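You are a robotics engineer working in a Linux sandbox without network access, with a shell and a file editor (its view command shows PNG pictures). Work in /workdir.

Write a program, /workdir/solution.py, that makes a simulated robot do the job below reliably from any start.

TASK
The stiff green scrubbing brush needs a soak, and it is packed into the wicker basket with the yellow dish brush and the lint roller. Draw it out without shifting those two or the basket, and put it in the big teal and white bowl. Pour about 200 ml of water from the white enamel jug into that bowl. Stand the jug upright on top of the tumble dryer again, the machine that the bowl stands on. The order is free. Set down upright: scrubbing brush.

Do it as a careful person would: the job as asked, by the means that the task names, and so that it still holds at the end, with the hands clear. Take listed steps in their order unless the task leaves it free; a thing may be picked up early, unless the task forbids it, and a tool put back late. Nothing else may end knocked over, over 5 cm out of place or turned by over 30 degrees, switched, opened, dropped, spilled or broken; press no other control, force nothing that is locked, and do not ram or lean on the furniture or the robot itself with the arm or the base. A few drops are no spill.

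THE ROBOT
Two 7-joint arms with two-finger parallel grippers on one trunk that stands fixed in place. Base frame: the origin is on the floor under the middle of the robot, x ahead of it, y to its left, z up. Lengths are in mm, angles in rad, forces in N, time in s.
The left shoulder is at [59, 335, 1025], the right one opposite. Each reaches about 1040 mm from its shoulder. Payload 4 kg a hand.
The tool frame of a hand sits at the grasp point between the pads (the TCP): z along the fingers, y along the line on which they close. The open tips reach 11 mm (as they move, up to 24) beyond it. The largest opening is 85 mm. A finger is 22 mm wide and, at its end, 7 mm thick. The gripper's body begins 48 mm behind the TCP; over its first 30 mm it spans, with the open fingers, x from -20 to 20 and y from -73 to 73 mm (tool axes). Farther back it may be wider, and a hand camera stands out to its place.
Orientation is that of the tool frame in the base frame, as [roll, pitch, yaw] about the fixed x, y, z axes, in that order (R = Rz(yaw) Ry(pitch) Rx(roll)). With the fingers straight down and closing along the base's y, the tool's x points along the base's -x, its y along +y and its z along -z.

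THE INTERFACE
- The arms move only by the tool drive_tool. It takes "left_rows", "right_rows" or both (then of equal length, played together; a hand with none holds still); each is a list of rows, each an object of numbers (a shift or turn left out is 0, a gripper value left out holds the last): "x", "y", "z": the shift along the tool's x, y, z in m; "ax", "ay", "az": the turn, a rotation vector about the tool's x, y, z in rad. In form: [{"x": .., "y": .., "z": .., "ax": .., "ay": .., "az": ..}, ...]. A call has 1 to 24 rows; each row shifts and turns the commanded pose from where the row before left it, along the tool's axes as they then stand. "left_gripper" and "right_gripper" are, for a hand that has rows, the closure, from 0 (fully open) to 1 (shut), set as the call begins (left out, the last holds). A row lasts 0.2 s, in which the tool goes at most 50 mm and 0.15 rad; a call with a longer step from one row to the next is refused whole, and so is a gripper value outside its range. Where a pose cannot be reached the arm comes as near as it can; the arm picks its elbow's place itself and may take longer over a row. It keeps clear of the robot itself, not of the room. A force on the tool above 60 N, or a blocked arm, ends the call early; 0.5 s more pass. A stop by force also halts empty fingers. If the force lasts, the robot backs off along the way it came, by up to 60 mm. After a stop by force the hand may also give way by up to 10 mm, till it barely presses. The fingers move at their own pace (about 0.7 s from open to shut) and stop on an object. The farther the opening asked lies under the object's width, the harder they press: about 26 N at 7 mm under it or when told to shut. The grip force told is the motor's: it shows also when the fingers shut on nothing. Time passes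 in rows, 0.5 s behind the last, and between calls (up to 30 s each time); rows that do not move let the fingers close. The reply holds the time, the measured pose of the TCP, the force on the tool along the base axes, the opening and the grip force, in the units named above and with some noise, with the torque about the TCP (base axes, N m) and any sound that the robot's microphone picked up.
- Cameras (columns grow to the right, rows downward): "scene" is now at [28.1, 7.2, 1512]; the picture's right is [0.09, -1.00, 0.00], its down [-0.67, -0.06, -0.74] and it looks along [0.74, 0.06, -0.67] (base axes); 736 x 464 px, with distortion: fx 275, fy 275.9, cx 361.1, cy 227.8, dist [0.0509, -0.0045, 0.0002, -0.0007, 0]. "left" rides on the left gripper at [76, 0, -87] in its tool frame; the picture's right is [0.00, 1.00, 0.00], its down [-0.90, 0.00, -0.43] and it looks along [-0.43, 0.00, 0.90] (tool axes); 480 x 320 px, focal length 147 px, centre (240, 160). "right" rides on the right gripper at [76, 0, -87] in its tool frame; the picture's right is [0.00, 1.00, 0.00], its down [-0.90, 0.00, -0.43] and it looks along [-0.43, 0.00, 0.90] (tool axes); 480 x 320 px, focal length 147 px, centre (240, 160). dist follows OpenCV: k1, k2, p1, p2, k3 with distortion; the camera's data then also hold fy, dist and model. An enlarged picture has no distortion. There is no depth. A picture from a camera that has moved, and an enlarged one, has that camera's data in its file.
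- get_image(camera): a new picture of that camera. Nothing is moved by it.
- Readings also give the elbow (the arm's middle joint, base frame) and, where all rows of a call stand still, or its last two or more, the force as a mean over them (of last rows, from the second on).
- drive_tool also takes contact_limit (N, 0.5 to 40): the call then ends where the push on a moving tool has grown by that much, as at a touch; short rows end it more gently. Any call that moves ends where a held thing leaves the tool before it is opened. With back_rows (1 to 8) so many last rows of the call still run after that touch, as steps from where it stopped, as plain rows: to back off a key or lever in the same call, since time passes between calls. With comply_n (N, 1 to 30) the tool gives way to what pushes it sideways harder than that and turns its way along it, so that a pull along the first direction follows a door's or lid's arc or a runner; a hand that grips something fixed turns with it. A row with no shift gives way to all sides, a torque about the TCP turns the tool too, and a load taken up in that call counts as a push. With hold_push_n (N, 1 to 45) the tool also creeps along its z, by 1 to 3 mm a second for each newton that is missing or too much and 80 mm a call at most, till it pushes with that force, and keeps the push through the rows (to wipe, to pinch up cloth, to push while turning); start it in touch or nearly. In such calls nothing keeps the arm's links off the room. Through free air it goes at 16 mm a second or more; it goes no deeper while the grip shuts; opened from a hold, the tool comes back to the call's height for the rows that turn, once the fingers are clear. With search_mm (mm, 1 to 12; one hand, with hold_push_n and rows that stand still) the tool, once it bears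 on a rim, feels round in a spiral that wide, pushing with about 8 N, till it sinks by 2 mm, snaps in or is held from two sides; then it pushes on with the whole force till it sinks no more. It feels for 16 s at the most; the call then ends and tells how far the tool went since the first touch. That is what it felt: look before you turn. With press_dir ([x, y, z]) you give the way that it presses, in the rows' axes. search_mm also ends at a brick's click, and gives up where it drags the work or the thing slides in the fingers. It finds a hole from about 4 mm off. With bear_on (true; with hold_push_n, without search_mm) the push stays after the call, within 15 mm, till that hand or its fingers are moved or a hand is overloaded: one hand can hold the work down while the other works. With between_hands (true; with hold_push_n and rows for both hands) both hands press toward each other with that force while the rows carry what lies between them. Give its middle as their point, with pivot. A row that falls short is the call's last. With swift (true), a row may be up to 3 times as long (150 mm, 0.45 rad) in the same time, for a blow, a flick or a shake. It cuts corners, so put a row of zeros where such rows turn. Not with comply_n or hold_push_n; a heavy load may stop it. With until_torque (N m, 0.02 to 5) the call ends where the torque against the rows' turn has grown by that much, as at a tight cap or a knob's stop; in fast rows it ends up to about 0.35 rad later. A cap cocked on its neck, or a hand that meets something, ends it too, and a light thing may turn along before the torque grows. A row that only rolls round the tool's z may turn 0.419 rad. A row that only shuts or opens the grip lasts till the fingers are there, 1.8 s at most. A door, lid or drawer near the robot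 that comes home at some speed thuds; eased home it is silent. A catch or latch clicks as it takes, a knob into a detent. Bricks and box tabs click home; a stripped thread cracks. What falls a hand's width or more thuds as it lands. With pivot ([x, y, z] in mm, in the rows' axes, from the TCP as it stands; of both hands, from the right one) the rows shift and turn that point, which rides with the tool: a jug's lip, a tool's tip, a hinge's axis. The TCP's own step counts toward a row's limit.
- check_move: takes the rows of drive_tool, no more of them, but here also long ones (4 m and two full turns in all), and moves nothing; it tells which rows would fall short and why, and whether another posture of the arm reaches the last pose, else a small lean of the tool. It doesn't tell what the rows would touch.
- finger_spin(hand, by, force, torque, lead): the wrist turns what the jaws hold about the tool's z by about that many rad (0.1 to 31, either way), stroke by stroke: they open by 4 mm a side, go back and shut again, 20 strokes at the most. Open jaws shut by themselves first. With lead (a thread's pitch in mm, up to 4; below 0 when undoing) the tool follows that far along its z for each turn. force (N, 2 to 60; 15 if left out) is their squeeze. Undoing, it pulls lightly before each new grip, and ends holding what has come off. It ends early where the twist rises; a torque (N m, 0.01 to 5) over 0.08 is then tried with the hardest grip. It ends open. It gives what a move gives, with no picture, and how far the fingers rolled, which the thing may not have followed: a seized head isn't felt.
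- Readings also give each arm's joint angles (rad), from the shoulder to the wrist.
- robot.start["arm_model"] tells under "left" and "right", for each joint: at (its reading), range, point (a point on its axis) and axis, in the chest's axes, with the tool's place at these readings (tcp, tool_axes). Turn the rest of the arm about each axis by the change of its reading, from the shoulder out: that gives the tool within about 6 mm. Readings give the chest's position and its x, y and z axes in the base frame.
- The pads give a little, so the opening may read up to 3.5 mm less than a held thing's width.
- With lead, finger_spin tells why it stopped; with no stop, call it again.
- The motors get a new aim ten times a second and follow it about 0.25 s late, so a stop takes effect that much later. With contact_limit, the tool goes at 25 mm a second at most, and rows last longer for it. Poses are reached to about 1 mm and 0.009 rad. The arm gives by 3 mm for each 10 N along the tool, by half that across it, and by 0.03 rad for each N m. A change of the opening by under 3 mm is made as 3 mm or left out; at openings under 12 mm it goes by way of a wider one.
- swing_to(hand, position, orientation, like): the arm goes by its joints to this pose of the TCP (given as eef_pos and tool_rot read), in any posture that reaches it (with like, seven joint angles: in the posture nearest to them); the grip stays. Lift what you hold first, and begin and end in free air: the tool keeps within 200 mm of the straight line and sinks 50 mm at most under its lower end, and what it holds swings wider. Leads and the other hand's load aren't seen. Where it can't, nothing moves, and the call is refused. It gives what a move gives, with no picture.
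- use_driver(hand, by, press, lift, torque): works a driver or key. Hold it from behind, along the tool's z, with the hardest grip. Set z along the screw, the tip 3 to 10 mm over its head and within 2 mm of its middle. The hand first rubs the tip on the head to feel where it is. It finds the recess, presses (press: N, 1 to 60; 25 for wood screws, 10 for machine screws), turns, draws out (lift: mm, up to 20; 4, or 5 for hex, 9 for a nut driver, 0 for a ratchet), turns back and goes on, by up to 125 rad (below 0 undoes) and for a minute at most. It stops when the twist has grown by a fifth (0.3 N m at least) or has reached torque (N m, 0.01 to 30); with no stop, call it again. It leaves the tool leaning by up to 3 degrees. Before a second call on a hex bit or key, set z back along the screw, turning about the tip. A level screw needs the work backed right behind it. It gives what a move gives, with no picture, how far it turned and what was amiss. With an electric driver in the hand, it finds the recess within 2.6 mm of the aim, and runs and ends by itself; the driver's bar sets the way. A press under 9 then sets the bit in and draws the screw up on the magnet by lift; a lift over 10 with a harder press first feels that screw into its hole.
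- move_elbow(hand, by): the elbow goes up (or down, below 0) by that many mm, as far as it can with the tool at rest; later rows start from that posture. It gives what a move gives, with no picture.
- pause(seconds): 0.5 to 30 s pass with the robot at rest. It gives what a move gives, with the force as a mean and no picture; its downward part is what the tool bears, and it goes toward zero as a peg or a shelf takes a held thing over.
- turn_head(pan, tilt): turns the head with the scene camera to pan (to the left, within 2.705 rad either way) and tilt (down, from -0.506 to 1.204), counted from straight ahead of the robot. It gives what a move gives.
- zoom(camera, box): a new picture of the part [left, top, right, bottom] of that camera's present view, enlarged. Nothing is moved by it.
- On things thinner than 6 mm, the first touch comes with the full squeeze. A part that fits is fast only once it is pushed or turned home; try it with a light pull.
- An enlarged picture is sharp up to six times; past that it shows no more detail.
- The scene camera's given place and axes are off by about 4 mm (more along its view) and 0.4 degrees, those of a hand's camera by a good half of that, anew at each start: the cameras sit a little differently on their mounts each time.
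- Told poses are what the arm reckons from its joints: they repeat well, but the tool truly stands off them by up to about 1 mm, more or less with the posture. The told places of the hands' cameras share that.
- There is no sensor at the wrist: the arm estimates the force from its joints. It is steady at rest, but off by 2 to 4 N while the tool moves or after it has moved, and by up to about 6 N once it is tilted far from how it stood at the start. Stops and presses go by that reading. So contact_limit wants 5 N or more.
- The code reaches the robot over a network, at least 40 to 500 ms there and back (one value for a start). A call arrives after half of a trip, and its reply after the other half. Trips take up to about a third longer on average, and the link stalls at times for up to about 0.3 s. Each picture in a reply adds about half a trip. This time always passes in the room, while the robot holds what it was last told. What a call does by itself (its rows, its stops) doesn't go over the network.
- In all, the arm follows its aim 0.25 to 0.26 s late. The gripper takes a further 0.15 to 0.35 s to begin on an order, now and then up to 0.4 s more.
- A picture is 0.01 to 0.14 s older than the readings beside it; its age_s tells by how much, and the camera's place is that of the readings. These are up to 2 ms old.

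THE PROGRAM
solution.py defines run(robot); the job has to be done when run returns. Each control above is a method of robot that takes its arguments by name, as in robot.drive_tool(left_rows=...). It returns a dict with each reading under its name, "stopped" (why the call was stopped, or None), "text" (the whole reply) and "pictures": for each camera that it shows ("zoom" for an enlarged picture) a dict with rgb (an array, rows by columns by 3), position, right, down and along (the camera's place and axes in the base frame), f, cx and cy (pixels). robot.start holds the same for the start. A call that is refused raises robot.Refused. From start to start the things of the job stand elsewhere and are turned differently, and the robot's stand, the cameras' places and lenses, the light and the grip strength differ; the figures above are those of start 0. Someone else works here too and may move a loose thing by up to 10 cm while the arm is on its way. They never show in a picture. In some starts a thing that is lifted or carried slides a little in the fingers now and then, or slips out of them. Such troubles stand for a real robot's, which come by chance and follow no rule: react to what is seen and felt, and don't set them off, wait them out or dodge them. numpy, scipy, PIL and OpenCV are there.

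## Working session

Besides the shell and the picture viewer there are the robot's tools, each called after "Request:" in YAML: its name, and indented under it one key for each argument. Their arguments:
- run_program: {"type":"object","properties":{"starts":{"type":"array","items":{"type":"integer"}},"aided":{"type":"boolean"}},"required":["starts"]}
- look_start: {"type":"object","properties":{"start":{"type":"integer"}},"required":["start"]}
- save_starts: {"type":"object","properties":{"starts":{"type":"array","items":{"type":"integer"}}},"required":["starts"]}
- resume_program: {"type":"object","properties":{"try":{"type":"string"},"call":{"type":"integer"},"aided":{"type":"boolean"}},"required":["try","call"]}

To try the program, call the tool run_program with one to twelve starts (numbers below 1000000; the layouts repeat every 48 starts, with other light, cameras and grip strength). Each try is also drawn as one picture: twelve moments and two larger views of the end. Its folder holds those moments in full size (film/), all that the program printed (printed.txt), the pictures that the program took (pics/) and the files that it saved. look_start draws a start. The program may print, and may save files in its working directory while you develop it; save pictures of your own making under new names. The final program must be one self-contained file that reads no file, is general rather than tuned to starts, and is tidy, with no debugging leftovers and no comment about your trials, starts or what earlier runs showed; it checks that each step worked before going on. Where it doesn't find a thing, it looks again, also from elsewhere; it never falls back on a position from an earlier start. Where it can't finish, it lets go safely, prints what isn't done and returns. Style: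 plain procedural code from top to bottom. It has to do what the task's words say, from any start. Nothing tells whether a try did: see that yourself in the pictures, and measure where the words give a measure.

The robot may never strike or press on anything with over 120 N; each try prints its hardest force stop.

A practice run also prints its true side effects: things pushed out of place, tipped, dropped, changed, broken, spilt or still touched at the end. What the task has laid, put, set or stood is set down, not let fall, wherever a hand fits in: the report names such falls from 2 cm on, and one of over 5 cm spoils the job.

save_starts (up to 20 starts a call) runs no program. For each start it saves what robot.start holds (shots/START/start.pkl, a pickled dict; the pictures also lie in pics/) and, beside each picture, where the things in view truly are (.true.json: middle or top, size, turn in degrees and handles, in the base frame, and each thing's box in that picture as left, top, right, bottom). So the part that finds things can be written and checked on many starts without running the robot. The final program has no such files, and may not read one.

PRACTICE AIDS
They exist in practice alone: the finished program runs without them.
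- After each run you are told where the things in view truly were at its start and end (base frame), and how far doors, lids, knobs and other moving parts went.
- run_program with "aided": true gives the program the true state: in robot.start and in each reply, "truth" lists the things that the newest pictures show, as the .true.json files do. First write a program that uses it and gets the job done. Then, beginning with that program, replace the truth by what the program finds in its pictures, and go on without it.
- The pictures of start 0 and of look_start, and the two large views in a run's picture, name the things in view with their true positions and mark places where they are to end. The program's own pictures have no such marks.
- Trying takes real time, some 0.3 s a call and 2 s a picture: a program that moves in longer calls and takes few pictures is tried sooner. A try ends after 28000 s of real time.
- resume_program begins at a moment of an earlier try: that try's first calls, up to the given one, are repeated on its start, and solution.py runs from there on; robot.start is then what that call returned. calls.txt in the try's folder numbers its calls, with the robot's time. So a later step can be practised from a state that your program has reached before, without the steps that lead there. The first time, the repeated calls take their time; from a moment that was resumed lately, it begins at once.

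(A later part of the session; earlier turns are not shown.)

```bash
cd /workdir && cat tools/mk.sh && wc -l src/*.py && cat src/a_core.py
```

```text
#!/bin/bash
# mk.sh dev|final
cd /workdir
P="src/a_core.py src/v_see.py src/v_rest.py src/w_look.py src/x_jug.py src/y_brush.py"
if [ "$1" = final ]; then cat $P | grep -v '#DEV' > solution.py; else cat $P src/dev.py > solution.py; fi
python -m py_compile solution.py && wc -l solution.py
  372 src/a_core.py
   33 src/b_truth.py
  101 src/c_head.py
  197 src/c_try.py
   42 src/dev.py
   84 src/v_rest.py
  253 src/v_see.py
  108 src/w_look.py
   40 src/x_grip.py
  291 src/x_jug.py
   45 src/x_survey.py
  139 src/y_brush.py
 1705 total
"""Pour 200 ml from the enamel jug into the teal bowl, then stand the scrubbing brush in the bowl.

The right hand works the jug by its rim until the handle is on the right and within lifting reach, takes it
with one finger through the handle, tilts it over the bowl just so far that the wanted amount runs out, and
stands it back. The water line in the jug tells how much there is before and after. The left hand then lifts
the brush straight out of the basket and lowers it into the bowl until it bears.

Lengths are in mm and angles in rad. A pose is a 4 x 4 matrix in the base frame.
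"""
import cv2
import numpy as np
from scipy import ndimage, optimize
from scipy.spatial.transform import Rotation

WANTED_ML = 200.0
TOP = 850.0                                  # height of the dryer's top

# The jug's frame stands in the middle of its foot, with x toward the handle.
JUG_HEIGHT = 150.0
JUG_RADIUS = 50.0
JUG_WALL = 3.9
JUG_BAR = 84.0                               # from the axis to the handle's upright bar
JUG_FLOOR = 7.0
JUG_GRIP = np.array([JUG_BAR, 0.0, 101.0])   # where the pads cross that bar
JUG_LIP = np.array([-57.3, 0.0, 147.6])      # tip of the spout
JUG_BRIM = np.array([-45.2, 0.0, 150.8])     # the water runs out till it is level with this point
JUG_TOE = np.array([-46.0, 0.0, 0.0])        # front edge of the foot

BOWL_RADIUS = 110.0
BOWL_INSIDE = 105.5                          # radius of the rim's inner edge
BOWL_RIM = TOP + 96.0

BASKET_HALF = np.array([180.0, 125.0])
BASKET_RIM = TOP + 130.0

# The brush's frame lies in the middle of its bristle tips, with x toward its pointed end.
BRUSH_GRIP = np.array([-5.0, 0.0, 81.0])
BRUSH_IN_BASKET = TOP + 8.0                  # height of the bristle tips
BRUSH_IN_BOWL = TOP + 32.0

SKEW = 0.12                                  # how far the fingers point in toward the jug as they hold its handle
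NARROW = 26.0                                # opening for a finger to pass into the jug or through its handle
LIFT_REACH = 825.0                           # how far from the shoulder the arm can lift the full jug
CAMERA_IN_TOOL = np.array([76.0, 0.0, -87.0])
SIDE = {"left": 1.0, "right": -1.0}

now = {}                                     # the robot's latest readings
views = {}                                   # for each camera, a whole picture and its mount's pose at that time
camera_errors = {}                           # how far each hand's camera sits from its given place
arms = {}                                    # joint axes of each arm with all joints at zero


class Trouble(Exception):
    """A step did not work; the text says why."""


# ---------------------------------------------------------------- poses

def shift(x=0.0, y=0.0, z=0.0):
    pose = np.eye(4)
    pose[:3, 3] = x, y, z
    return pose


def spin(vector):
    pose = np.eye(4)
    pose[:3, :3] = cv2.Rodrigues(np.array(vector, float))[0]
    return pose


def about_y(angle):
    return spin([0.0, angle, 0.0])


def about_z(angle):
    return spin([0.0, 0.0, angle])


def inverse(pose):
    return np.linalg.inv(pose)


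def place(pose, points):
    return np.asarray(points, float) @ pose[:3, :3].T + pose[:3, 3]


def turn_between(a, b):
    """The rotation vector, in the axes of pose a, that turns it into pose b."""
    return Rotation.from_matrix(a[:3, :3].T @ b[:3, :3]).as_rotvec()


def gap(a, b):
    """The distance and the angle between two poses."""
    return np.linalg.norm(b[:3, 3] - a[:3, 3]), np.linalg.norm(turn_between(a, b))


def blend(a, b, share):
    pose = a @ spin(share * turn_between(a, b))
    pose[:3, 3] = a[:3, 3] + share * (b[:3, 3] - a[:3, 3])
    return pose


def heading(pose):
    return np.arctan2(pose[1, 0], pose[0, 0])


def wrap(angle):
    return (angle + np.pi) % (2 * np.pi) - np.pi


def pointing(course, lean):
    """A hand whose fingers lean from straight down toward a course, with its camera on top."""
    return about_z(course) @ about_y(-lean) @ np.diag([1.0, -1.0, -1.0, 1.0])


def standby(hand):
    """A pose in free air that leaves the head camera a clear view of the dryer."""
    return shift(470.0, 480.0 * SIDE[hand], 1130.0) @ pointing(0.0, 0.7)


# ---------------------------------------------------------------- the arms' reach

def chain(arm, joints):
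    """The tool's pose, and each joint's point and axis, at these joint angles."""
    moved, points, axes = np.eye(4), [], []
    for point, axis, angle in zip(arm["points"], arm["axes"], joints):
        points.append(place(moved, point))
        axes.append(moved[:3, :3] @ axis)
        step = spin(axis * angle)
        step[:3, 3] = point - step[:3, :3] @ point
        moved = moved @ step
    return moved @ arm["tool"], np.array(points), np.array(axes)


def learn_arms(start):
    chest = shift(*start["chest position"])
    chest[:3, :3] = np.array(start["chest axes"]).T
    for hand, model in start["arm_model"].items():
        tool = shift(*model["tcp"])
        tool[:3, :3] = Rotation.from_matrix(np.array(model["tool_axes"]).T).as_matrix()
        told = {"points": place(chest, model["point"]), "axes": np.array(model["axis"]) @ chest[:3, :3].T,
                "tool": chest @ tool}
        tool, points, axes = chain(told, -np.array(model["at"]))
        arms[hand] = {"points": points, "axes": axes, "tool": tool, "range": np.array(model["range"]),
                      "shoulder": points[1], "upper": points[3, 2] - points[1, 2],
                      "fore": points[5, 2] - points[3, 2], "hand": tool[2, 3] - points[5, 2]}


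def bearing(hand, point):
    """The course from a shoulder to a point."""
    away = np.asarray(point)[:2] - arms[hand]["shoulder"][:2]
    return np.arctan2(away[1], away[0])


def to_wrist(hand, pose):
    return place(pose, [0.0, 0.0, -arms[hand]["hand"]]) - arms[hand]["shoulder"]


def within_reach(hand, pose):
    arm = arms[hand]
    return 300.0 < np.linalg.norm(to_wrist(hand, pose)) < arm["upper"] + arm["fore"] - 14.0


def settle(hand, joints, pose):
    """The joint angles that reach a pose with the least change, as the arm's own control finds them."""
    for _ in range(12):
        tool, points, axes = chain(arms[hand], joints)
        error = np.r_[(pose[:3, 3] - tool[:3, 3]) / 300.0, tool[:3, :3] @ turn_between(tool, pose)]
        if np.linalg.norm(error) < 0.004:
            return joints, points[3]
        slopes = np.r_[np.cross(axes, tool[:3, 3] - points).T / 300.0, axes.T]
        joints = joints + slopes.T @ np.linalg.solve(slopes @ slopes.T + 0.001 * np.eye(6), error)
    return None, None


def postures(hand, pose):
    """Joint angles for a pose, with the elbow at several places and the wrist either way round."""
    arm = arms[hand]
    span = to_wrist(hand, pose)
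    length = np.linalg.norm(span)
    along = span / length
    above = np.array([0.0, 0.0, 1.0]) - along[2] * along
    above /= np.linalg.norm(above)
    rise = np.arccos((arm["upper"] ** 2 + length ** 2 - arm["fore"] ** 2) / (2 * arm["upper"] * length))
    signs = np.sign(arm["axes"].sum(axis=1))
    found = []
    for swivel in (-0.15, -0.5, 0.2, -0.85, 0.55):
        upper = np.cos(rise) * along + np.sin(rise) * place(spin(along * swivel * SIDE[hand]), above)
        fore = (span - arm["upper"] * upper) / arm["fore"]
        hinge = np.cross(upper, fore) / np.linalg.norm(np.cross(upper, fore))
        shoulder = np.c_[np.cross(hinge, upper), hinge, upper]
        bend = np.arccos(upper @ fore)
        wrist = (shoulder @ about_y(bend)[:3, :3]).T @ pose[:3, :3] @ arm["tool"][:3, :3].T
        a, b, c = Rotation.from_matrix(wrist).as_euler("ZYZ")
        for last in ((a, b, c), (a + np.pi, -b, c + np.pi)):
            guess = wrap(signs * np.r_[Rotation.from_matrix(shoulder).as_euler("ZYZ"), bend, last])
            joints = settle(hand, guess, pose)[0]
            if joints is not None:
                found.append(joints)
    return found


def can_follow(hand, joints, poses, bend=0.0):
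    """Whether the arm gets through these poses off its joint limits, with its elbow up and out and its wrist bent."""
    low, high = arms[hand]["range"].T
    last = chain(arms[hand], joints)[0]
    for pose in poses:
        distance, angle = gap(last, pose)
        count = int(max(distance / 25.0, angle / 0.07)) + 1
        for step in range(1, count + 1):
            joints, elbow = settle(hand, joints, blend(last, pose, step / count))
            if joints is None or min((joints - low).min(), (high - joints).min()) < 0.1:
                return False
            if elbow[2] < 1150.0 or elbow[1] * SIDE[hand] < 110.0 or abs(joints[5]) < bend:
                return False
        last = pose
    return True


# ---------------------------------------------------------------- room for the hand

def hand_outline(opening):
    """Points on the outside of the fingers, the gripper's body, its camera and the wrist, in tool axes."""
    half = opening / 2
    tip = np.sqrt(57.0 ** 2 - (half - 5.5) ** 2) - 32.5
    slices = [(11, -11, half + 7, tip), (11, -11, half + 14, tip - 6), (11, -11, half + 14, tip - 22),
              (14, -14, half + 31, tip - 45), (20, -20, half / 2 + 49, tip - 68), (20, -20, 68, tip - 95),
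              (96, -53, 20, -75), (96, -53, 20, -115), (77, -30, 48, -125), (77, -30, 48, -165)]
    slices += [(45, -45, 35, z) for z in range(-140, -341, -40)]
    return np.array([(x, y, z) for top, bottom, wide, z in slices for x in (top, bottom) for y in (-wide, wide)],
                    float)


def ring(radius, z, count=36):
    angles = np.linspace(0, 2 * np.pi, count, endpoint=False)
    return np.c_[radius * np.cos(angles), radius * np.sin(angles), np.full(count, z)]


def handle_outline():
    return np.array([(JUG_BAR + 4.5, y, z) for y in (-4.5, 4.5) for z in (45.0, 90.0, 128.0)])


def jug_outline():
    return np.vstack([ring(JUG_RADIUS, z) for z in np.linspace(0.0, JUG_HEIGHT, 16)] + [handle_outline(), JUG_LIP])


def off_block(sideways, height):
    """The distance from an upright block, given the distances from its sides and over its top."""
    outside = np.hypot(np.maximum(sideways, 0), np.maximum(height, 0))
    return (outside + np.minimum(np.maximum(sideways, height), 0)).min()


def off_basket(points, basket):
    sideways = (np.abs(place(inverse(basket), points)[:, :2]) - BASKET_HALF).max(axis=1)
    return off_block(sideways, points[:, 2] - BASKET_RIM)


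def off_bowl(points, bowl):
    return off_block(np.linalg.norm(points[:, :2] - bowl, axis=1) - BOWL_RADIUS, points[:, 2] - BOWL_RIM)


def clearance(points, room):
    """The least distance of these points from the bowl, the basket and the wall behind the dryer."""
    return min(off_bowl(points, room["bowl"]), off_basket(points, room["basket"]),
               room["wall"] - points[:, 0].max())


# ---------------------------------------------------------------- moving

def note(reply):
    now.update({name: value for name, value in reply.items() if name != "pictures"})
    return reply


def tool_pose(hand):
    pose = shift(*now[hand + "_eef_pos"])
    pose[:3, :3] = Rotation.from_euler("xyz", now[hand + "_tool_rot"]).as_matrix()
    return pose


def joint_angles(hand):
    return np.array(now[hand + "_joint angles"], float)


def row_between(a, b):
    step = np.r_[place(inverse(a), b[:3, 3]) / 1000.0, turn_between(a, b)]
    return dict(zip(("x", "y", "z", "ax", "ay", "az"), map(float, step)))


def drive(robot, hand, poses, touch):
    """Play one row for each pose. Returns why the call was stopped, or None."""
    rows = list(map(row_between, [tool_pose(hand)] + poses, poses))
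    reply = note(robot.drive_tool(**{hand + "_rows": rows}, **({"contact_limit": touch} if touch else {})))
    dev_move(hand, poses[-1], reply)  #DEV
    return reply["stopped"]


def follow(robot, hand, poses, step=40.0, turn=0.1, touch=None):
    """Move through poses, easing in and out, by at most step and turn a row. Returns why it stopped, or None."""
    poses = [tool_pose(hand)] + list(poses)
    costs = [max(distance / step, angle / turn, 1e-6) for distance, angle in map(gap, poses, poses[1:])]
    marks = np.r_[0.0, np.cumsum(costs)]
    calls = int(np.ceil(marks[-1] / 22.0))
    count = int(np.ceil(marks[-1] / calls)) + 2
    pace = np.minimum(1.0, 0.4 * np.minimum(np.arange(1, count + 1), np.arange(count, 0, -1)))
    for call in range(calls):
        way = []
        for mark in (call + np.cumsum(pace) / pace.sum()) * marks[-1] / calls:
            leg = min(np.searchsorted(marks, mark), len(costs)) - 1
            way.append(blend(poses[leg], poses[leg + 1], (mark - marks[leg]) / costs[leg]))
        stopped = drive(robot, hand, way, touch)
        if not stopped and 6.0 < gap(tool_pose(hand), way[-1])[0] < 40.0:
            stopped = drive(robot, hand, [blend(tool_pose(hand), way[-1], row / 5) for row in range(1, 6)], touch)
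        distance, angle = gap(tool_pose(hand), way[-1])
        if stopped or distance > 12.0 or angle > 0.1:
            return stopped or "the arm fell short of its aim"
    return None


def move(robot, hand, poses, step=40.0, turn=0.1):
    """Move through free air."""
    stopped = follow(robot, hand, poses, step, turn)
    if stopped:
        raise Trouble(f"the {hand} hand did not get through: {stopped}")


def set_opening(robot, hand, opening):
    """Drive the fingers to an opening (0 grips) and return the opening that they reach."""
    closure = float(np.clip(1.0 - opening / 85.0, 0.0, 1.0))
    reply = note(robot.drive_tool(**{hand + "_rows": [{"x": 0.0}] * 5, hand + "_gripper": closure}))
    dev_move(hand, tool_pose(hand), reply)  #DEV
    return now[hand + "_width"]


def swing(robot, hand, pose, joints):
    turned = Rotation.from_matrix(pose[:3, :3]).as_euler("xyz")
    try:
        reply = note(robot.swing_to(hand=hand, position=pose[:3, 3].tolist(), orientation=turned.tolist(),
                                    like=joints.tolist()))
    except robot.Refused as refusal:
        raise Trouble(f"the {hand} arm cannot swing to its pose: {refusal}") from refusal
    dev_move(hand, pose, reply)  #DEV
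    if reply["stopped"]:
        raise Trouble(f"the {hand} arm was stopped in its swing: {reply['stopped']}")


def retire(robot, hand):
    """Take the empty hand up clear of everything on the dryer, and then to its standby pose."""
    here, rest = tool_pose(hand), standby(hand)
    if gap(here, rest)[0] < 10.0:
        return
    if here[2, 3] < 1060.0:
        back = (here[2, 3] - 1060.0) * 0.4
        course = bearing(hand, here[:3, 3])
        move(robot, hand, [shift(back * np.cos(course), back * np.sin(course), 1060.0 - here[2, 3]) @ here])
    if follow(robot, hand, [rest]):
        swing(robot, hand, rest, postures(hand, rest)[0])


def get_ready(robot, hand, poses):
    """See to it that the empty arm stands so that it can follow these poses; False if no posture will do.

    The arm lags where its wrist is straight, so postures that keep it bent come first."""
    for bend in (0.2, 0.0):
        if can_follow(hand, joint_angles(hand), poses, bend):
            return True
        for joints in postures(hand, standby(hand)):
            if can_follow(hand, joints, poses, bend):
                retire(robot, hand)
                swing(robot, hand, standby(hand), joints)
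                return True
    return False
```

```bash
cd /workdir && cat src/v_see.py src/v_rest.py
```

```text
# ---------------------------------------------------------------- pictures

def unit(vectors):
    return vectors / np.maximum(np.linalg.norm(vectors, axis=-1, keepdims=True), 1e-9)


def pixels(picture, points):
    """The columns and rows at which points of the base frame show."""
    away = np.asarray(points, float) - picture["position"]
    depth = np.maximum(away @ picture["along"], 1.0)[..., None]
    return [picture["cx"], picture["cy"]] + picture["f"] * (away @ np.c_[picture["right"], picture["down"]]) / depth


def sample(picture, image, points):
    """An image's values at points of the base frame; not a number outside the picture."""
    spots = pixels(picture, points) - 0.5
    return ndimage.map_coordinates(image, [spots[..., 1], spots[..., 0]], order=1, cval=np.nan)


def colours(picture, blur=0.8):
    """The red, green and blue planes, with the grain smoothed away."""
    return cv2.split(cv2.GaussianBlur(picture["rgb"].astype(np.float32), (0, 0), blur))


def brightness(picture):
    grey = sum(colours(picture))
    return grey / np.percentile(grey, 75)


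def level_grid(centre, height, half, grain):
    """A square grid of level points round a centre."""
    steps = np.arange(-half, half + grain / 2, grain)
    x, y = np.meshgrid(centre[0] + steps, centre[1] + steps)
    return np.dstack([x, y, np.full_like(x, height)])


def find_bands(picture, image, centre, height, half, inner, outer, faint):
    """The likeliest middles, best first, of a bright, level, round band with these radii."""
    grain = outer / 50.0
    grid = level_grid(centre, height, half + outer, grain)
    slopes = np.nan_to_num(np.gradient(sample(picture, image, grid)))
    slopes /= np.sqrt((slopes ** 2).sum(axis=0) + faint ** 2)
    spokes = level_grid((0.0, 0.0), 0.0, 53 * grain, grain)
    radius = np.linalg.norm(spokes, axis=2)
    band = np.exp(-((radius - inner) / grain) ** 2) - np.exp(-((radius - outer) / grain) ** 2)
    score = sum(cv2.filter2D(slope, -1, band * unit(spokes)[..., axis], borderType=cv2.BORDER_CONSTANT)
                for slope, axis in zip(slopes, (1, 0)))
    peaks = score == ndimage.maximum_filter(score, 9)
    return grid[peaks][np.argsort(-score[peaks])[:3], :2]


def find_edges(picture, image, points, tangents, span):
    """Search across each piece of an outline, as far as span, for where the image darkens outward.

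    Seen from the camera, the outside lies to the right of each tangent. Returns the outward directions,
    how far out each edge lies, and its contrast."""
    rays = points - picture["position"]
    outward = unit(np.cross(rays, tangents))
    steps = np.linspace(-span, span, 25)
    half = np.maximum(np.abs(rays @ picture["along"]) / picture["f"], 0.4)[:, None, None] * outward[:, None]
    probes = points[:, None] + steps[:, None] * outward[:, None]
    drops = np.nan_to_num(sample(picture, image, probes - half) - sample(picture, image, probes + half))
    best = drops.argmax(axis=1)
    within = (best > 0) & (best < len(steps) - 1)
    return outward, steps[best], np.maximum(drops.max(axis=1), 0.0) * within


def agreement(picture, image, points, tangents):
    """How well edges of the image, either way round, run along an outline; bare pieces count against it."""
    rays = points - picture["position"]
    across = unit(np.cross(rays, tangents))
    half = np.maximum(np.abs(rays @ picture["along"]) / picture["f"], 0.4)[:, None]
    probes = points + np.linspace(-1.0, 1.0, 5)[:, None, None] * across
    edge, skew = [np.abs(sample(picture, image, probes + half * way) - sample(picture, image, probes - half * way))
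                  for way in (across, unit(np.cross(across, rays)))]
    match = (edge / np.sqrt(edge ** 2 + (8.0 * skew) ** 2 + 0.06 ** 2)).max(axis=0)
    return np.nansum((match - 0.3) * across.any(axis=1))


def fit_outline(picture, image, outline, values, spans, faint, stiffness=0.0):
    """Adjust the values that place an outline till it lies on the image's edges.

    outline(values) gives points and tangents, the latter zero where hidden; stiffness holds each value near
    its first guess. Returns the values and, for each point, how well an edge bears it out, from 0 to 1."""
    guess = values = np.array(values, float)
    for span in spans:
        points, tangents = outline(values)
        outward, offsets, contrast = find_edges(picture, image, points, tangents, span)
        weights = contrast / np.hypot(contrast, faint)

        def misfits(trial):
            return ((outline(trial)[0] - points) * outward).sum(axis=1) - offsets

        values = optimize.least_squares(lambda trial: np.r_[weights * misfits(trial), stiffness * (trial - guess)],
                                        values, loss="cauchy", f_scale=span / 5, x_scale="jac", max_nfev=8).x
    return values, weights * (np.abs(misfits(values)) < 0.6 * span)


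def circle_edge(centre, radius, height, count=72):
    """A level circle's points and tangents, for a thing that is bright within the circle."""
    points = ring(radius, height, count)
    return points + [centre[0], centre[1], 0.0], np.cross([0.0, 0.0, 1.0], points)


def finger_edges(tool):
    """The edges of the two fully open pads that the hand's own camera sees against what lies beyond."""
    points, tangents = [], []
    for side in (1.0, -1.0):
        corners = np.array([(8.2, 48.7, 11.1), (8.2, 42.7, 11.1), (-11.1, 42.7, 11.1), (-11.1, 42.7, -20.0)])
        corners[:, 1] *= side
        for start, end in zip(corners, corners[1:]):
            points += [start + share * (end - start) for share in np.linspace(0.2, 0.8, 8)]
            tangents += [side * (end - start)] * 8
    return place(tool, points), np.array(tangents) @ tool[:3, :3].T


def camera_error(picture, tool):
    """How far a hand's camera sits from its given place, in tool axes, judged by the open fingers; or None."""
    def outline(error):
        return finger_edges(tool @ shift(*-error))

    grey = brightness(picture)
    black = np.nanmedian(sample(picture, grey, place(tool, [(0.0, y, z) for y in (-44.0, 44.0) for z in (-8, -14)])))
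    error = fit_outline(picture, -np.minimum(grey, black + 0.15), outline, (0, 0, 0), (12.0, 8.0, 4.0), 0.05, 0.03)[0]
    error, borne = fit_outline(picture, -grey, outline, error, (2.5, 1.5, 1.5), 0.1, 0.03)
    return error if borne.mean() > 0.7 else None


# ---------------------------------------------------------------- seeing the jug

def jug_rim(inset):
    """The rim, that far in from its outer edge, with the spout drawn out opposite the handle."""
    angles = np.radians(np.arange(2.5, 360.0, 5.0))
    spout = np.maximum(1.0 - np.abs(angles - np.pi) / 0.61, 0.0) ** 2
    radius = JUG_RADIUS - inset + 11.2 * spout
    return np.c_[radius * np.cos(angles), radius * np.sin(angles), JUG_HEIGHT - 2.4 * spout]


def jug_edges(pose, eye):
    """The two edges of the rim and the two sides of the handle, as seen from a place."""
    eye = place(inverse(pose), eye)
    outer, inner = jug_rim(0.0), jug_rim(JUG_WALL)
    spine = np.array([(r, 0.0, 124.3) for r in np.arange(54.0, 75.0, 1.5)]
                     + [(JUG_BAR, 0.0, z) for z in np.arange(115.0, 55.0, -5.0)])
    along = np.where(spine[:, :1] < JUG_BAR, [1.0, 0.0, 0.0], [0.0, 0.0, -1.0])
    aside = 3.4 * unit(np.cross(spine - eye, along))
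    passing = spine + (eye - spine) * np.linspace(0.0, 0.5, 24)[:, None, None]
    along *= ~((np.linalg.norm(passing[..., :2], axis=2) < 52.0) & (passing[..., 2] < 152.0)).any(axis=0)[:, None]
    points = np.vstack([outer, inner, spine + aside, spine - aside])
    tangents = np.vstack([np.gradient(outer, axis=0), -np.gradient(inner, axis=0), along, -along])
    return place(pose, points), tangents @ pose[:3, :3].T


def inner_radius(height):
    return 42.7 + 0.021 * height


def jug_sides(pose, eye):
    """The two sides of the jug's body, as seen from a place beside it."""
    eye = place(inverse(pose), eye)
    heights, sides = np.tile(np.arange(20.0, 140.0, 3.0), 2), np.repeat([1.0, -1.0], 40)
    radii = inner_radius(np.r_[heights, eye[2]]) + JUG_WALL + 0.3
    angles = np.arctan2(eye[1], eye[0]) + sides * np.arccos(min(radii[-1] / np.hypot(eye[0], eye[1]), 1.0))
    points = np.c_[radii[:-1] * np.cos(angles), radii[:-1] * np.sin(angles), heights]
    return place(pose, points), sides[:, None] * pose[:3, 2]


def standing(values):
    return shift(values[0], values[1], TOP) @ about_z(values[2])


def spot_jug(picture, centre, half, enough):
    """The pose of the upright jug within some distance of a place; None unless enough of its outline shows."""
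    image, eye = brightness(picture), picture["position"]
    turns = np.radians(np.arange(0.0, 360.0, 3.0))

    def outline(values):
        return jug_edges(standing(values), eye)

    def score(values):
        return agreement(picture, image, *outline(values))

    fits = []
    for x, y in find_bands(picture, image, centre, TOP + JUG_HEIGHT, half, JUG_RADIUS - JUG_WALL, JUG_RADIUS, 0.01):
        scores = np.array([score((x, y, turn)) for turn in turns])
        peaks = scores == ndimage.maximum_filter(scores, 9, mode="wrap")
        fits += [fit_outline(picture, image, outline, (x, y, turn), (2.5, 2.0, 1.5), 0.03)[0]
                 for turn in turns[peaks][np.argsort(-scores[peaks])[:3]]]
    best = max(fits, key=score)
    dev_seen("jug", standing(best), score(best))  #DEV
    return standing(best) if score(best) >= enough else None


def spot_held_jug(picture, expected):
    """The pose of the jug in the hand, allowing for it to have sagged, swivelled or slid; or None."""
    image, eye = brightness(picture), picture["position"]

    def pose(values):
        return expected @ shift(*(JUG_GRIP + values[3:])) @ spin(values[:3]) @ shift(*-JUG_GRIP)

    def outline(values):
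        return np.hstack([jug_edges(pose(values), eye), jug_sides(pose(values), eye)])

    guesses = [np.array([0.0, -sag, swivel, 0.0, 0.0, 0.0])
               for sag in np.arange(-0.05, 0.26, 0.05) for swivel in np.arange(-0.4, 0.31, 0.05)]
    contrasts = np.array([find_edges(picture, image, *outline(guess), 4.0)[2] for guess in guesses])
    scores = (contrasts / np.hypot(contrasts, 0.04)).sum(axis=1)
    fits = [fit_outline(picture, image, outline, guess, (6.0, 4.0, 2.5, 1.5), 0.03, np.array([3, 3, 3, 1, 0.3, 0.3]))
            for guess in [np.zeros(6)] + [guesses[index] for index in np.argsort(-scores)[:3]]]
    values, borne = max(fits, key=lambda fit: fit[1].sum())
    dev_seen("held", pose(values), borne.sum())  #DEV
    return pose(values) if borne.sum() >= 100.0 else None


def jug_content(pose, level):
    """The millilitres in the jug when its water stands at a level of the base frame."""
    x, y = np.mgrid[-46.0:46.5, -46.0:46.5]
    surface = (level - pose[2, 3] - pose[2, 0] * x - pose[2, 1] * y) / pose[2, 2]
    floor = np.maximum((np.hypot(x, y) - inner_radius(0.0)) / 0.021, JUG_FLOOR)
    return np.maximum(np.minimum(surface, JUG_HEIGHT) - floor, 0.0).sum() / 1000.0


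def spot_water(picture, jug):
    """The millilitres in the upright jug, from the line where the water meets its wall; or None."""
    eye = place(inverse(jug), picture["position"])
    red = -np.log(colours(picture)[0] + 10.0)

    def outline(values):
        points, tangents = circle_edge((0.0, 0.0), inner_radius(values[0]), values[0], 90)
        at_rim = points + (eye - points) * (JUG_HEIGHT - values[0]) / (eye[2] - values[0])
        seen = np.linalg.norm(at_rim[:, :2], axis=1) < 42.0
        return place(jug, points), (tangents * seen[:, None]) @ jug[:3, :3].T

    depths = np.arange(JUG_FLOOR + 15.0, 135.0)
    scores = np.array([np.minimum(find_edges(picture, red, *outline([depth]), 0.8)[2], 0.12).sum()
                       for depth in depths])
    scores -= ndimage.median_filter(scores, 21)
    peaks = (scores == ndimage.maximum_filter(scores, 13)) & (scores > max(0.6 * scores.max(), 1.1))
    if not peaks.any():
        return None
    depth, borne = fit_outline(picture, red, outline, [depths[peaks][-1]], (1.5, 1.0), 0.05)
    log("water", round(jug_content(jug, TOP + depth[0])), "support", round(borne.sum()))  #DEV
    return jug_content(jug, TOP + depth[0]) if borne.sum() >= 12.0 else None


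def spot_wall(picture, jug):
    """How far ahead there is room: up to the dark gap behind the dryer, or else as far as the picture goes."""
    x, y = np.meshgrid(jug[0, 3] + np.arange(40.0, 200.0, 2.0), jug[1, 3] + np.arange(-150.0, 150.0, 5.0))
    grey = np.log(sample(picture, brightness(picture), np.dstack([x, y, np.full_like(x, TOP)])) + 0.01)
    drops = np.percentile(np.nan_to_num(grey[:, :-6] - grey[:, 6:]), 75, axis=0)
    return x[0, drops.argmax() + 4] if drops.max() > 0.5 else x[0, 35]


# ---------------------------------------------------------------- seeing the bowl, the basket and the brush

def spot_bowl(picture, centre, half):
    """The middle of the bowl within some distance of a place, by its teal rim; or None."""
    red, green, blue = colours(picture)
    teal = (green + blue - 2 * red) / (red + green + blue + 30.0)

    def outline(values):
        inner, outer = circle_edge(values, BOWL_INSIDE, BOWL_RIM + values[2]), \
            circle_edge(values, BOWL_RADIUS, BOWL_RIM + values[2])
        return np.vstack([inner[0], outer[0]]), np.vstack([-inner[1], outer[1]])

    guess = find_bands(picture, teal, centre, BOWL_RIM, half, BOWL_INSIDE, BOWL_RADIUS, 0.02)[0]
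    values, borne = fit_outline(picture, teal, outline, (*guess, 0.0), (8.0, 4.0, 2.5), 0.03, np.array([0, 0, 0.3]))
    dev_seen("bowl", shift(values[0], values[1], TOP + values[2]), borne.mean())  #DEV
    return values[:2] if borne.mean() >= 0.4 else None


def basket_edges(pose):
    """The basket's outline as the robot sees it: the foot on the near side, the rim on the other three."""
    (long, wide), shares = BASKET_HALF, np.linspace(-0.7, 0.7, 15)
    half = np.r_[np.c_[np.full(15, long), wide * shares], np.c_[-long * shares, np.full(15, wide)]]
    points = np.c_[np.r_[half, -half], np.full(60, BASKET_RIM - TOP - 5.0)]
    points[30:45] *= [0.87, 0.87, 0.0]
    tangents = np.repeat([(0.0, 1.0, 0.0), (-1.0, 0.0, 0.0), (0.0, -1.0, 0.0), (1.0, 0.0, 0.0)], 15, axis=0)
    return place(pose, points), tangents @ pose[:3, :3].T


def spot_basket(picture, centre, half):
    """The pose of the wicker basket within some distance of a place, or None."""
    _, green, blue = colours(picture, 2.0)
    wicker = np.clip(((green - blue) / (green + blue + 10.0) - 0.12) / 0.1, 0.0, 1.0)
    places = level_grid(centre, 0.0, half, 12.0).reshape(-1, 1, 3)
    guesses = []
    for turn in np.radians(np.arange(-40.0, 41.0, 8.0)):
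        points, tangents = basket_edges(about_z(turn) @ shift(z=TOP))
        out = np.cross(tangents, [0.0, 0.0, 1.0])
        scores = np.nan_to_num(sample(picture, wicker, places + points - 10.0 * out)
                               - sample(picture, wicker, places + points + 18.0 * out)).mean(axis=1)
        guesses.append((scores.max(), *places[scores.argmax(), 0, :2], turn))
    values, borne = fit_outline(picture, wicker, lambda trial: basket_edges(standing(trial)), max(guesses)[1:],
                                (20.0, 12.0, 10.0), 0.1)
    dev_seen("basket", standing(values), borne.mean())  #DEV
    return standing(values) if borne.mean() >= 0.35 else None


def brush_edges(pose):
    """The outline of the brush's back, which is pointed toward its x."""
    side = np.array([(-83.0, 16.0), (-70.0, 23.5), (25.0, 30.3), (50.0, 28.7), (68.0, 13.2), (77.6, 0.0)])
    corners = np.vstack([side[:-1] * [1.0, -1.0], side[::-1], side[:1] * [1.0, -1.0]])
    lengths = np.r_[0.0, np.cumsum(np.linalg.norm(np.diff(corners, axis=0), axis=1))]
    marks = np.linspace(0.0, lengths[-1], 80, endpoint=False)
    points = place(pose, np.c_[np.interp(marks, lengths, corners[:, 0]), np.interp(marks, lengths, corners[:, 1]),
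                               np.full(80, 39.0)])
    return points, np.gradient(points, axis=0)


def greenness(picture):
    red, green, blue = colours(picture, 1.0)
    return np.clip((green - np.maximum(red, blue)) / (green + 12.0), 0.0, 0.3)


def spot_brush(picture, centre, half):
    """The pose of the upright brush, with its foot at the height of a place near which it stands; or None."""
    green = greenness(picture)
    grid = level_grid(centre, centre[2] + 45.0, half, 2.0)
    labels, count = ndimage.label(ndimage.binary_opening(np.nan_to_num(sample(picture, green, grid)) > 0.18, iterations=2))
    if count == 0:
        return None
    patch = grid[labels == np.bincount(labels[labels > 0]).argmax()][:, :2]
    along = np.linalg.eigh(np.cov(patch.T))[1][:, 1]

    def pose(values):
        return shift(z=centre[2] - TOP) @ standing(values)

    fits = [fit_outline(picture, green, lambda trial: brush_edges(pose(trial)),
                        (*(patch.mean(axis=0) + offset * along), np.arctan2(along[1], along[0]) + flip),
                        (18.0, 10.0, 6.0, 4.0), 0.05)
            for flip in (0.0, np.pi) for offset in (-15.0, 0.0, 15.0)]
    values, borne = max(fits, key=lambda fit: fit[1].sum())
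    dev_seen("brush", pose(values), borne.mean())  #DEV
    return pose(values) if borne.mean() >= 0.5 else None
```

```bash
cd /workdir && cat src/w_look.py src/x_jug.py
```

```text
# ---------------------------------------------------------------- looking

def close_up(robot, camera, points):
    """An enlarged picture that takes in these points."""
    view, then = views[camera]
    mount = tool_pose(camera) if camera in SIDE else then
    spots, size = pixels(view, place(then @ inverse(mount), points)), np.array(view["rgb"].shape[1::-1])
    low = np.clip(spots.min(axis=0), 0, size - 40)
    high = np.clip(spots.max(axis=0), low + 40, size)
    reply = robot.zoom(camera=camera, box=[int(edge) for edge in (*low, *high)])
    picture = {name: np.asarray(value) for name, value in reply["pictures"]["zoom"].items()}
    picture["position"] = picture["position"] + mount[:3, :3] @ camera_errors.get(camera, np.zeros(3))
    dev_shot(camera, picture, reply)  #DEV
    return picture


def around(centre, radius, low, high):
    """Points on an upright cylinder, to aim a picture by."""
    return np.vstack([ring(radius, low), ring(radius, high)]) + [centre[0], centre[1], 0.0]


def check_camera(robot, hand):
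    """Measure the place of a hand's camera against the open fingers, unless that has already worked."""
    if hand not in camera_errors:
        tool = tool_pose(hand)
        error = camera_error(close_up(robot, hand, place(tool, [(20.0, -90.0, 45.0), (-11.0, 90.0, -30.0)])), tool)
        log("camera error", hand, error)  #DEV
        if error is not None:
            camera_errors[hand] = error


def overhead(hand, point, back, height):
    """The hand with its camera at a height, looking down at a point from some way back."""
    for lean in (0.7, 0.8, 0.9, 1.0):
        pose = (shift(point[0], point[1], height) @ about_z(bearing(hand, point)) @ shift(-back)
                @ pointing(0.0, lean) @ shift(*-CAMERA_IN_TOOL))
        if within_reach(hand, pose):
            return pose
    raise Trouble(f"the {hand} hand cannot get above that place")


def hover(robot, hand, pose):
    """Bring the empty hand, wide open, to a pose well above the things."""
    if not get_ready(robot, hand, [pose]):
        raise Trouble(f"the {hand} arm has no posture for a look from above")
    move(robot, hand, [pose])
    if now[hand + "_width"] < 84.0:
        set_opening(robot, hand, 85.0)
    check_camera(robot, hand)


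def survey(robot):
    """The places of the bowl and the basket, as the head camera sees them."""
    for pan, tilt in ((0.0, 0.62), (0.25, 0.75), (-0.25, 0.5)):
        note(robot.turn_head(pan=pan, tilt=tilt))
        views["scene"] = robot.get_image(camera="scene")["pictures"]["scene"], np.eye(4)
        picture = close_up(robot, "scene", [(x, y, TOP + 60.0) for x in (380.0, 1120.0) for y in (-350.0, 440.0)])
        bowl, basket = spot_bowl(picture, (620.0, -60.0), 330.0), spot_basket(picture, (720.0, 170.0), 240.0)
        if bowl is not None and basket is not None:
            return {"bowl": bowl, "basket": basket}
    raise Trouble("the bowl and the basket are not to be seen")


def check_bowl(robot, room, hand):
    """Look where the bowl is now, from a hand or else from the head. Returns how far it is from where it was."""
    for camera in (hand, "scene"):
        bowl = spot_bowl(close_up(robot, camera, around(room["bowl"], 230.0, BOWL_RIM, BOWL_RIM)), room["bowl"], 130.0)
        if bowl is not None:
            moved, room["bowl"] = np.linalg.norm(bowl - room["bowl"]), bowl
            return moved
    raise Trouble("the bowl is not to be seen")


def search_jug(robot, room):
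    """The rough pose of the jug, looked for from several places behind and beside the bowl."""
    for offset in ((270.0, 15.0), (200.0, 90.0), (200.0, -70.0), (90.0, 0.0), (300.0, 60.0)):
        spot = room["bowl"] + offset
        hover(robot, "right", overhead("right", spot, 60.0, 1235.0))
        jug = spot_jug(close_up(robot, "right", around(spot, 200.0, TOP + JUG_HEIGHT, TOP + JUG_HEIGHT)),
                       spot, 150.0, 42.0)
        if jug is not None:
            return jug
    raise Trouble("no upright jug is to be seen")


def sight_jug(robot, room, jug):
    """The jug's pose and the millilitres in it, from straight above; jug is where it last stood, or None."""
    for back in (85.0, 85.0, 65.0, 100.0, 50.0):
        guess = search_jug(robot, room) if jug is None else jug
        hover(robot, "right", overhead("right", guess[:3, 3], back, 1205.0))
        picture = close_up(robot, "right", around(guess[:3, 3], 125.0, TOP + JUG_HEIGHT, TOP + JUG_HEIGHT))
        jug = spot_jug(picture, guess[:3, 3], 80.0, 45.0)
        if jug is not None and gap(guess, jug)[0] < 30.0:
            water = spot_water(picture, jug)
            if water is not None:
                room["wall"] = max(spot_wall(picture, jug), place(jug, jug_outline())[:, 0].max() + 6.0)
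                log("wall", round(room["wall"]))  #DEV
                return jug, water
    raise Trouble("the jug and its water cannot be made out")


def jug_is_still_there(robot, jug):
    """Whether the hand's camera, from close by, shows the jug where it was."""
    seen = spot_jug(close_up(robot, "right", around(jug[:3, 3], 115.0, TOP + 90.0, TOP + JUG_HEIGHT)),
                    jug[:3, 3], 40.0, 15.0)
    return seen is not None and gap(jug, seen)[0] < 5.0


# ---------------------------------------------------------------- the jug's way to the bowl

def tilt_keeping(water, edge):
    """The tilt toward the spout at which that many millilitres stand level with a point of the jug."""
    return optimize.brentq(lambda tilt: jug_content(about_y(-tilt) @ shift(*-edge), 0.0) - water, -0.1, 1.5)


def carry_tilt(water):
    """A tilt at which that much water stays well below the spout."""
    return np.clip(tilt_keeping(water, JUG_LIP) - 0.17, 0.1, 0.55)


def tipped(jug, tilt):
    """The standing jug rocked forward onto the front edge of its foot."""
    return jug @ shift(*JUG_TOE) @ about_y(-tilt) @ shift(*-JUG_TOE)


def lifting(jug, room, tilt):
    """The jug's poses from standing, over rocking toward a tilt as far as there is room, to above the bowl's rim.

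    Tilted, the jug hangs more nearly under the fingers and so strains their hold less."""
    way = [jug]
    for angle in np.linspace(0.0, tilt, 8)[1:]:
        if angle > 0.25 and clearance(place(tipped(jug, angle), jug_outline()), room) < 6.0:
            break
        way.append(shift(z=4.0 * angle) @ tipped(jug, angle))
    to_bowl = room["bowl"] - jug[:2, 3]
    high = shift(*(to_bowl - 190.0 * unit(to_bowl)) / 2, BOWL_RIM - TOP + 20.0) @ tipped(jug, tilt)
    return way + [shift(z=25.0) @ way[-1], high]


def pouring(bowl, course, tilts):
    """The jug's poses at these tilts, with its lip near the bowl's middle and its belly just clear of the rim."""
    heights = BOWL_RIM + 10.0 + np.minimum(JUG_LIP[2] * np.cos(tilts), (BOWL_RADIUS - 30.0) / np.tan(tilts))
    return [shift(*bowl, height) @ about_z(course) @ shift(30.0) @ about_y(-tilt) @ shift(*-JUG_LIP)
            for tilt, height in zip(tilts, heights)]


def pour_ways(room, grip, carry, keep):
    """For each side from which to pour, best first: the handle's course and the hand's poses there and back."""
    tilts = np.linspace(carry, tilt_keeping(keep, JUG_BRIM) + 0.08, 10)
    for course in (-0.9, -0.7, -1.1, -0.5, -1.3, -0.3, -1.5):
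        poses = [pose @ grip for pose in pouring(room["bowl"], course, tilts)]
        yield course, poses + poses[::-1]


def handle_amiss(jug):
    """How far the handle points off the course at which the right hand takes it most easily."""
    return wrap(heading(jug) - bearing("right", jug[:3, 3]) + 1.75)


def handle_grips(jug, room, carry):
    """The grips, with a finger through the handle, for which there is room and reach.

    Each is given as the hand's pose in the jug's frame, and its poses from above the handle to the jug lifted."""
    lift = lifting(jug, room, carry)
    for lean in (1.0, 1.15, 1.3):
        grip = shift(*JUG_GRIP) @ pointing(np.pi / 2 + SKEW, lean) @ shift(z=-8.0)
        approach = [jug @ grip @ shift(z=-back) for back in (55.0, 40.0, 25.0, 10.0)]
        way = [shift(z=70.0) @ approach[0]] + approach + [pose @ grip for pose in lift]
        if all(within_reach("right", pose) and clearance(place(pose, hand_outline(NARROW)), room) > 5.0
               for pose in way):
            yield grip, way


def ready_grip(robot, room, jug, carry, keep):
    """A grip on the handle with which the arm, as it then stands, can do the whole pouring; or None."""
    look = tool_pose("right")
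    for grip, way in handle_grips(jug, room, carry):
        if any(get_ready(robot, "right", [look] + way + poses + way[::-1])
               for _, poses in pour_ways(room, grip, carry, keep)):
            move(robot, "right", [look])
            return grip
    return None


# ---------------------------------------------------------------- bringing the jug round and nearer by its rim

def turn_needed(jug, room, carry):
    """A turn on the spot after which the handle can be taken, without it meeting anything on the way."""
    for amiss in (0.0, -0.12, 0.12, -0.24, 0.24, -0.36, 0.36):
        short = wrap(amiss - handle_amiss(jug))
        if abs(short) > 0.1 and any(handle_grips(jug @ about_z(short), room, carry)):
            for turn in (short, short - np.copysign(2 * np.pi, short)):
                if all(clearance(place(jug @ about_z(angle), handle_outline()), room) > 4.0
                       for angle in np.linspace(np.copysign(0.1, turn), turn, 40)):
                    return turn
    raise Trouble("the jug's handle cannot be brought round")


def rim_pinch(jug, course, side, lean):
    """The hand pinching the rim on the left or right with the lower corners of its fingertips."""
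    depth = 13.0
    corner = shift(-depth / np.tan(2 * lean), side * (JUG_RADIUS - JUG_WALL + 0.5), JUG_HEIGHT - depth)
    return shift(*jug[:3, 3]) @ about_z(course) @ corner @ pointing(0.0, lean) @ shift(11.0, 0.0, -24.5)


def pinch_is_free(pose, room):
    return within_reach("right", shift(z=35.0) @ pose) and clearance(place(pose, hand_outline(NARROW)), room) > 4.0


def strokes(jug, room, wanted):
    """Arcs along which the hand can turn the jug the wanted way, pinching it off its spout; the best come first."""
    step = np.copysign(0.08, wanted)
    courses = bearing("right", jug[:3, 3]) + 0.15 + step * np.arange(-14, 15)
    found = []
    for side, lean in ((1, 1.02), (-1, 1.02), (1, 1.2), (-1, 1.2)):
        poses = [rim_pinch(jug, course, side, lean) for course in courses]
        free = [pinch_is_free(pose, room) for pose in poses] + [False]
        for first, course in enumerate(courses):
            if free[first] and abs(wrap(course + side * np.pi / 2 - heading(jug))) < 2.1:
                most = min(free.index(False, first) - first - 1, round(wanted / step), 18)
                found += [(20.0 * lean - count, abs(2 * first + count - 28), poses[first:first + count + 1])
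                          for count in range(most, 0, -4)]
    return [poses for _, _, poses in sorted(found, key=lambda stroke: stroke[:2])]


def draw_needed(jug, room, carry):
    """How far to draw the jug toward the robot in one go, if it stands too far off for the shoulder to lift."""
    def beyond(distance):
        return np.linalg.norm((shift(-distance) @ jug)[:2, 3] - arms["right"]["shoulder"][:2]) - LIFT_REACH

    distance = 0.0
    while beyond(0.0) > 0.0 and beyond(distance) > -20.0 and distance < 75.0:
        spot = shift(-distance - 15.0) @ jug
        if clearance(place(spot, jug_outline()), room) < 16.0 or not any(handle_grips(spot, room, carry)):
            break
        distance += 15.0
    return distance


def wiggles(jug, room, distance):
    """Ways for the hand to draw the jug nearer by its rim. Twisted to and fro, it slides instead of tipping."""
    twists = np.tile([0.0, 0.08, 0.16, 0.24, 0.16, 0.08, 0.0, -0.08, -0.16, -0.24, -0.16, -0.08],
                     int(np.ceil(distance / 20.0)))
    for aside, lean in ((-0.15, 1.02), (0.1, 1.02), (-0.15, 1.2), (0.1, 1.2), (-0.4, 1.2)):
        course = bearing("right", jug[:3, 3]) + aside
        poses = [rim_pinch(shift(-drawn) @ jug, course + twist, -1, lean)
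                 for drawn, twist in zip(np.linspace(0.0, distance, len(twists) + 1), np.r_[twists, 0.0])]
        if all(pinch_is_free(pose, room) for pose in poses):
            yield poses


def lead_jug(robot, jug, ways):
    """Pinch the jug's rim and lead it along the first way that the arm can follow. Returns its likely pose."""
    look, above = tool_pose("right"), shift(z=35.0)
    for way in ways:
        if get_ready(robot, "right", [look, above @ way[0]] + way + [above @ way[-1], look]):
            break
    else:
        raise Trouble("the arm has no posture for moving the jug by its rim")
    log("turn needed", round((way[-1][0, 3] - way[0][0, 3])), "stroke", len(way))  #DEV
    set_opening(robot, "right", NARROW)
    move(robot, "right", [look, above @ way[0]])
    if jug_is_still_there(robot, jug):
        if not follow(robot, "right", [way[0]], 6.0, touch=8.0) and 2.0 < set_opening(robot, "right", 0.0) < 10.0:
            follow(robot, "right", way[1:], 20.0, 0.06)
            jug = tool_pose("right") @ inverse(way[0]) @ jug
        set_opening(robot, "right", NARROW)
        move(robot, "right", [above @ tool_pose("right")], 10.0)
    return jug


def bring_to_hand(robot, room, jug, water, keep):
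    """Turn the jug and draw it nearer till its handle can be taken. Returns its pose, its water and the grip."""
    for _ in range(12):
        carry = carry_tilt(water)
        handy = abs(handle_amiss(jug)) < 0.5
        distance = draw_needed(jug, room, carry) if handy else 0.0
        grip = ready_grip(robot, room, jug, carry, keep) if handy and not distance else None
        if grip is not None:
            return jug, water, grip
        ways = wiggles(jug, room, distance) if distance else strokes(jug, room, turn_needed(jug, room, carry))
        jug, water = sight_jug(robot, room, lead_jug(robot, jug, ways))
    raise Trouble("the jug's handle cannot be brought to hand")


# ---------------------------------------------------------------- pouring

def take_handle(robot, jug, grip):
    """Reach through the jug's handle in stages and grip it; False if the jug was not where it had been."""
    before = jug @ grip @ shift(z=-55.0)
    set_opening(robot, "right", NARROW)
    move(robot, "right", [shift(z=70.0) @ before, before])
    for back in (30.0, 0.0):
        if not jug_is_still_there(robot, jug) or follow(robot, "right", [jug @ grip @ shift(z=-back)], 6.0, touch=8.0):
            return False
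    return jug_is_still_there(robot, jug) and 5.0 < set_opening(robot, "right", 0.0) < 14.0


def leave_handle(robot):
    """Open the fingers a little, draw them straight back out of the handle, and raise the hand."""
    set_opening(robot, "right", NARROW - 4.0)
    out = tool_pose("right") @ shift(z=-55.0)
    move(robot, "right", [out], 10.0)
    move(robot, "right", [shift(z=70.0) @ out])


def check_hold(robot, grip):
    """Look at the held jug. Returns the hand's pose in the jug's frame, as it is now."""
    if now["right_width"] < 4.0:
        raise Trouble("the jug has left the hand")
    expected = tool_pose("right") @ inverse(grip)
    seen = spot_held_jug(close_up(robot, "right", place(expected, around((25.0, 0.0), 100.0, 90.0, 160.0))), expected)
    return grip if seen is None else inverse(seen) @ tool_pose("right")


def carry_jug(robot, poses, grip, step, turn):
    """Move the held jug through poses and return the hold as it is then."""
    move(robot, "right", [pose @ grip for pose in poses], step, turn)
    return check_hold(robot, grip)


def free_spot(jug, room):
    """The jug's old place or, if the bowl has come too near that, the nearest one toward the basket."""
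    spots = [shift(x, y) @ jug for y in np.arange(0.0, 121.0, 20.0) for x in (0.0, 20.0, -20.0, 40.0)]
    return next((spot for spot in spots if clearance(place(spot, jug_outline()), room) > 4.0), jug)


def stand_jug(robot, room, spot, grip, back):
    """Carry the jug back along some poses, lower it onto the front edge of its foot and rock it upright."""
    way = lifting(spot, room, 0.24)[::-1]
    follow(robot, "right", [pose @ grip for pose in (back + way[:2] if back else way[1:2])], 20.0, 0.05)
    grip = check_hold(robot, grip)
    follow(robot, "right", [pose @ grip for pose in way[2:]], 4.0, 0.04)


def pour(robot, room, jug, grip, carry, keep):
    """Lift the gripped jug, tilt it over the bowl till it keeps that many millilitres, and stand it back."""
    way, back = lifting(jug, room, carry), []
    try:
        grip = carry_jug(robot, way[1:-1], grip, 8.0, 0.05)
        back = way[-1:]
        grip = carry_jug(robot, back, grip, 15.0, 0.05)
        for _ in range(4):
            course = next((course for course, poses in pour_ways(room, grip, carry, keep)
                           if can_follow("right", joint_angles("right"), poses)), None)
            if course is None:
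                raise Trouble("the arm cannot tilt the jug over the bowl")
            grip = carry_jug(robot, pouring(room["bowl"], course, [carry]), grip, 20.0, 0.05)
            if check_bowl(robot, room, "scene") < 12.0:
                break
        else:
            raise Trouble("the bowl does not stay in its place")
        tilt, last = carry, tilt_keeping(keep, JUG_BRIM)
        for aim, turn in ((last - 0.25, 0.04), (last - 0.05, 0.015), (last, 0.008)):
            back = pouring(room["bowl"], course, np.linspace(aim, carry, 10))[1:] + way[-1:]
            grip = carry_jug(robot, pouring(room["bowl"], course, np.linspace(tilt, aim, 6))[1:], grip, 20.0, turn)
            tilt = aim
        note(robot.pause(seconds=3.0))
        dev_pour(robot, room, grip)  #DEV
    finally:
        if now["right_width"] >= 4.0:
            stand_jug(robot, room, free_spot(jug, room), grip, back)


def use_jug(robot, room, jug, grip, carry, keep):
    """Take the jug by its handle, pour and let go again. Returns whether it came to pouring."""
    try:
        if not take_handle(robot, jug, grip):
            return False
        pour(robot, room, jug, grip, carry, keep)
        return True
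    finally:
        leave_handle(robot)


def pour_water(robot, room):
    """Pour from the jug till it stands on the dryer with the wanted amount gone. Returns that amount."""
    jug, water = sight_jug(robot, room, None)
    if water < WANTED_ML + 20.0:
        raise Trouble("the jug holds too little water")
    full, aim = None, WANTED_ML
    for _ in range(6):
        try:
            jug, water, grip = bring_to_hand(robot, room, jug, water, (full or water) - aim)
            full = full or water
            poured = use_jug(robot, room, jug, grip, carry_tilt(water), full - aim)
        except Trouble as trouble:
            print(f"Starting over with the jug: {trouble}.")
            poured = False
            retire(robot, "right")
        jug, water = sight_jug(robot, room, jug)
        gone = (full or water) - water
        if gone > WANTED_ML - 22.0:
            return gone
        if poured:
            aim = min(aim + 0.6 * (WANTED_ML - gone), WANTED_ML + 60.0)
    raise Trouble(f"only about {max(gone, 0.0):.0f} ml have been poured")
```

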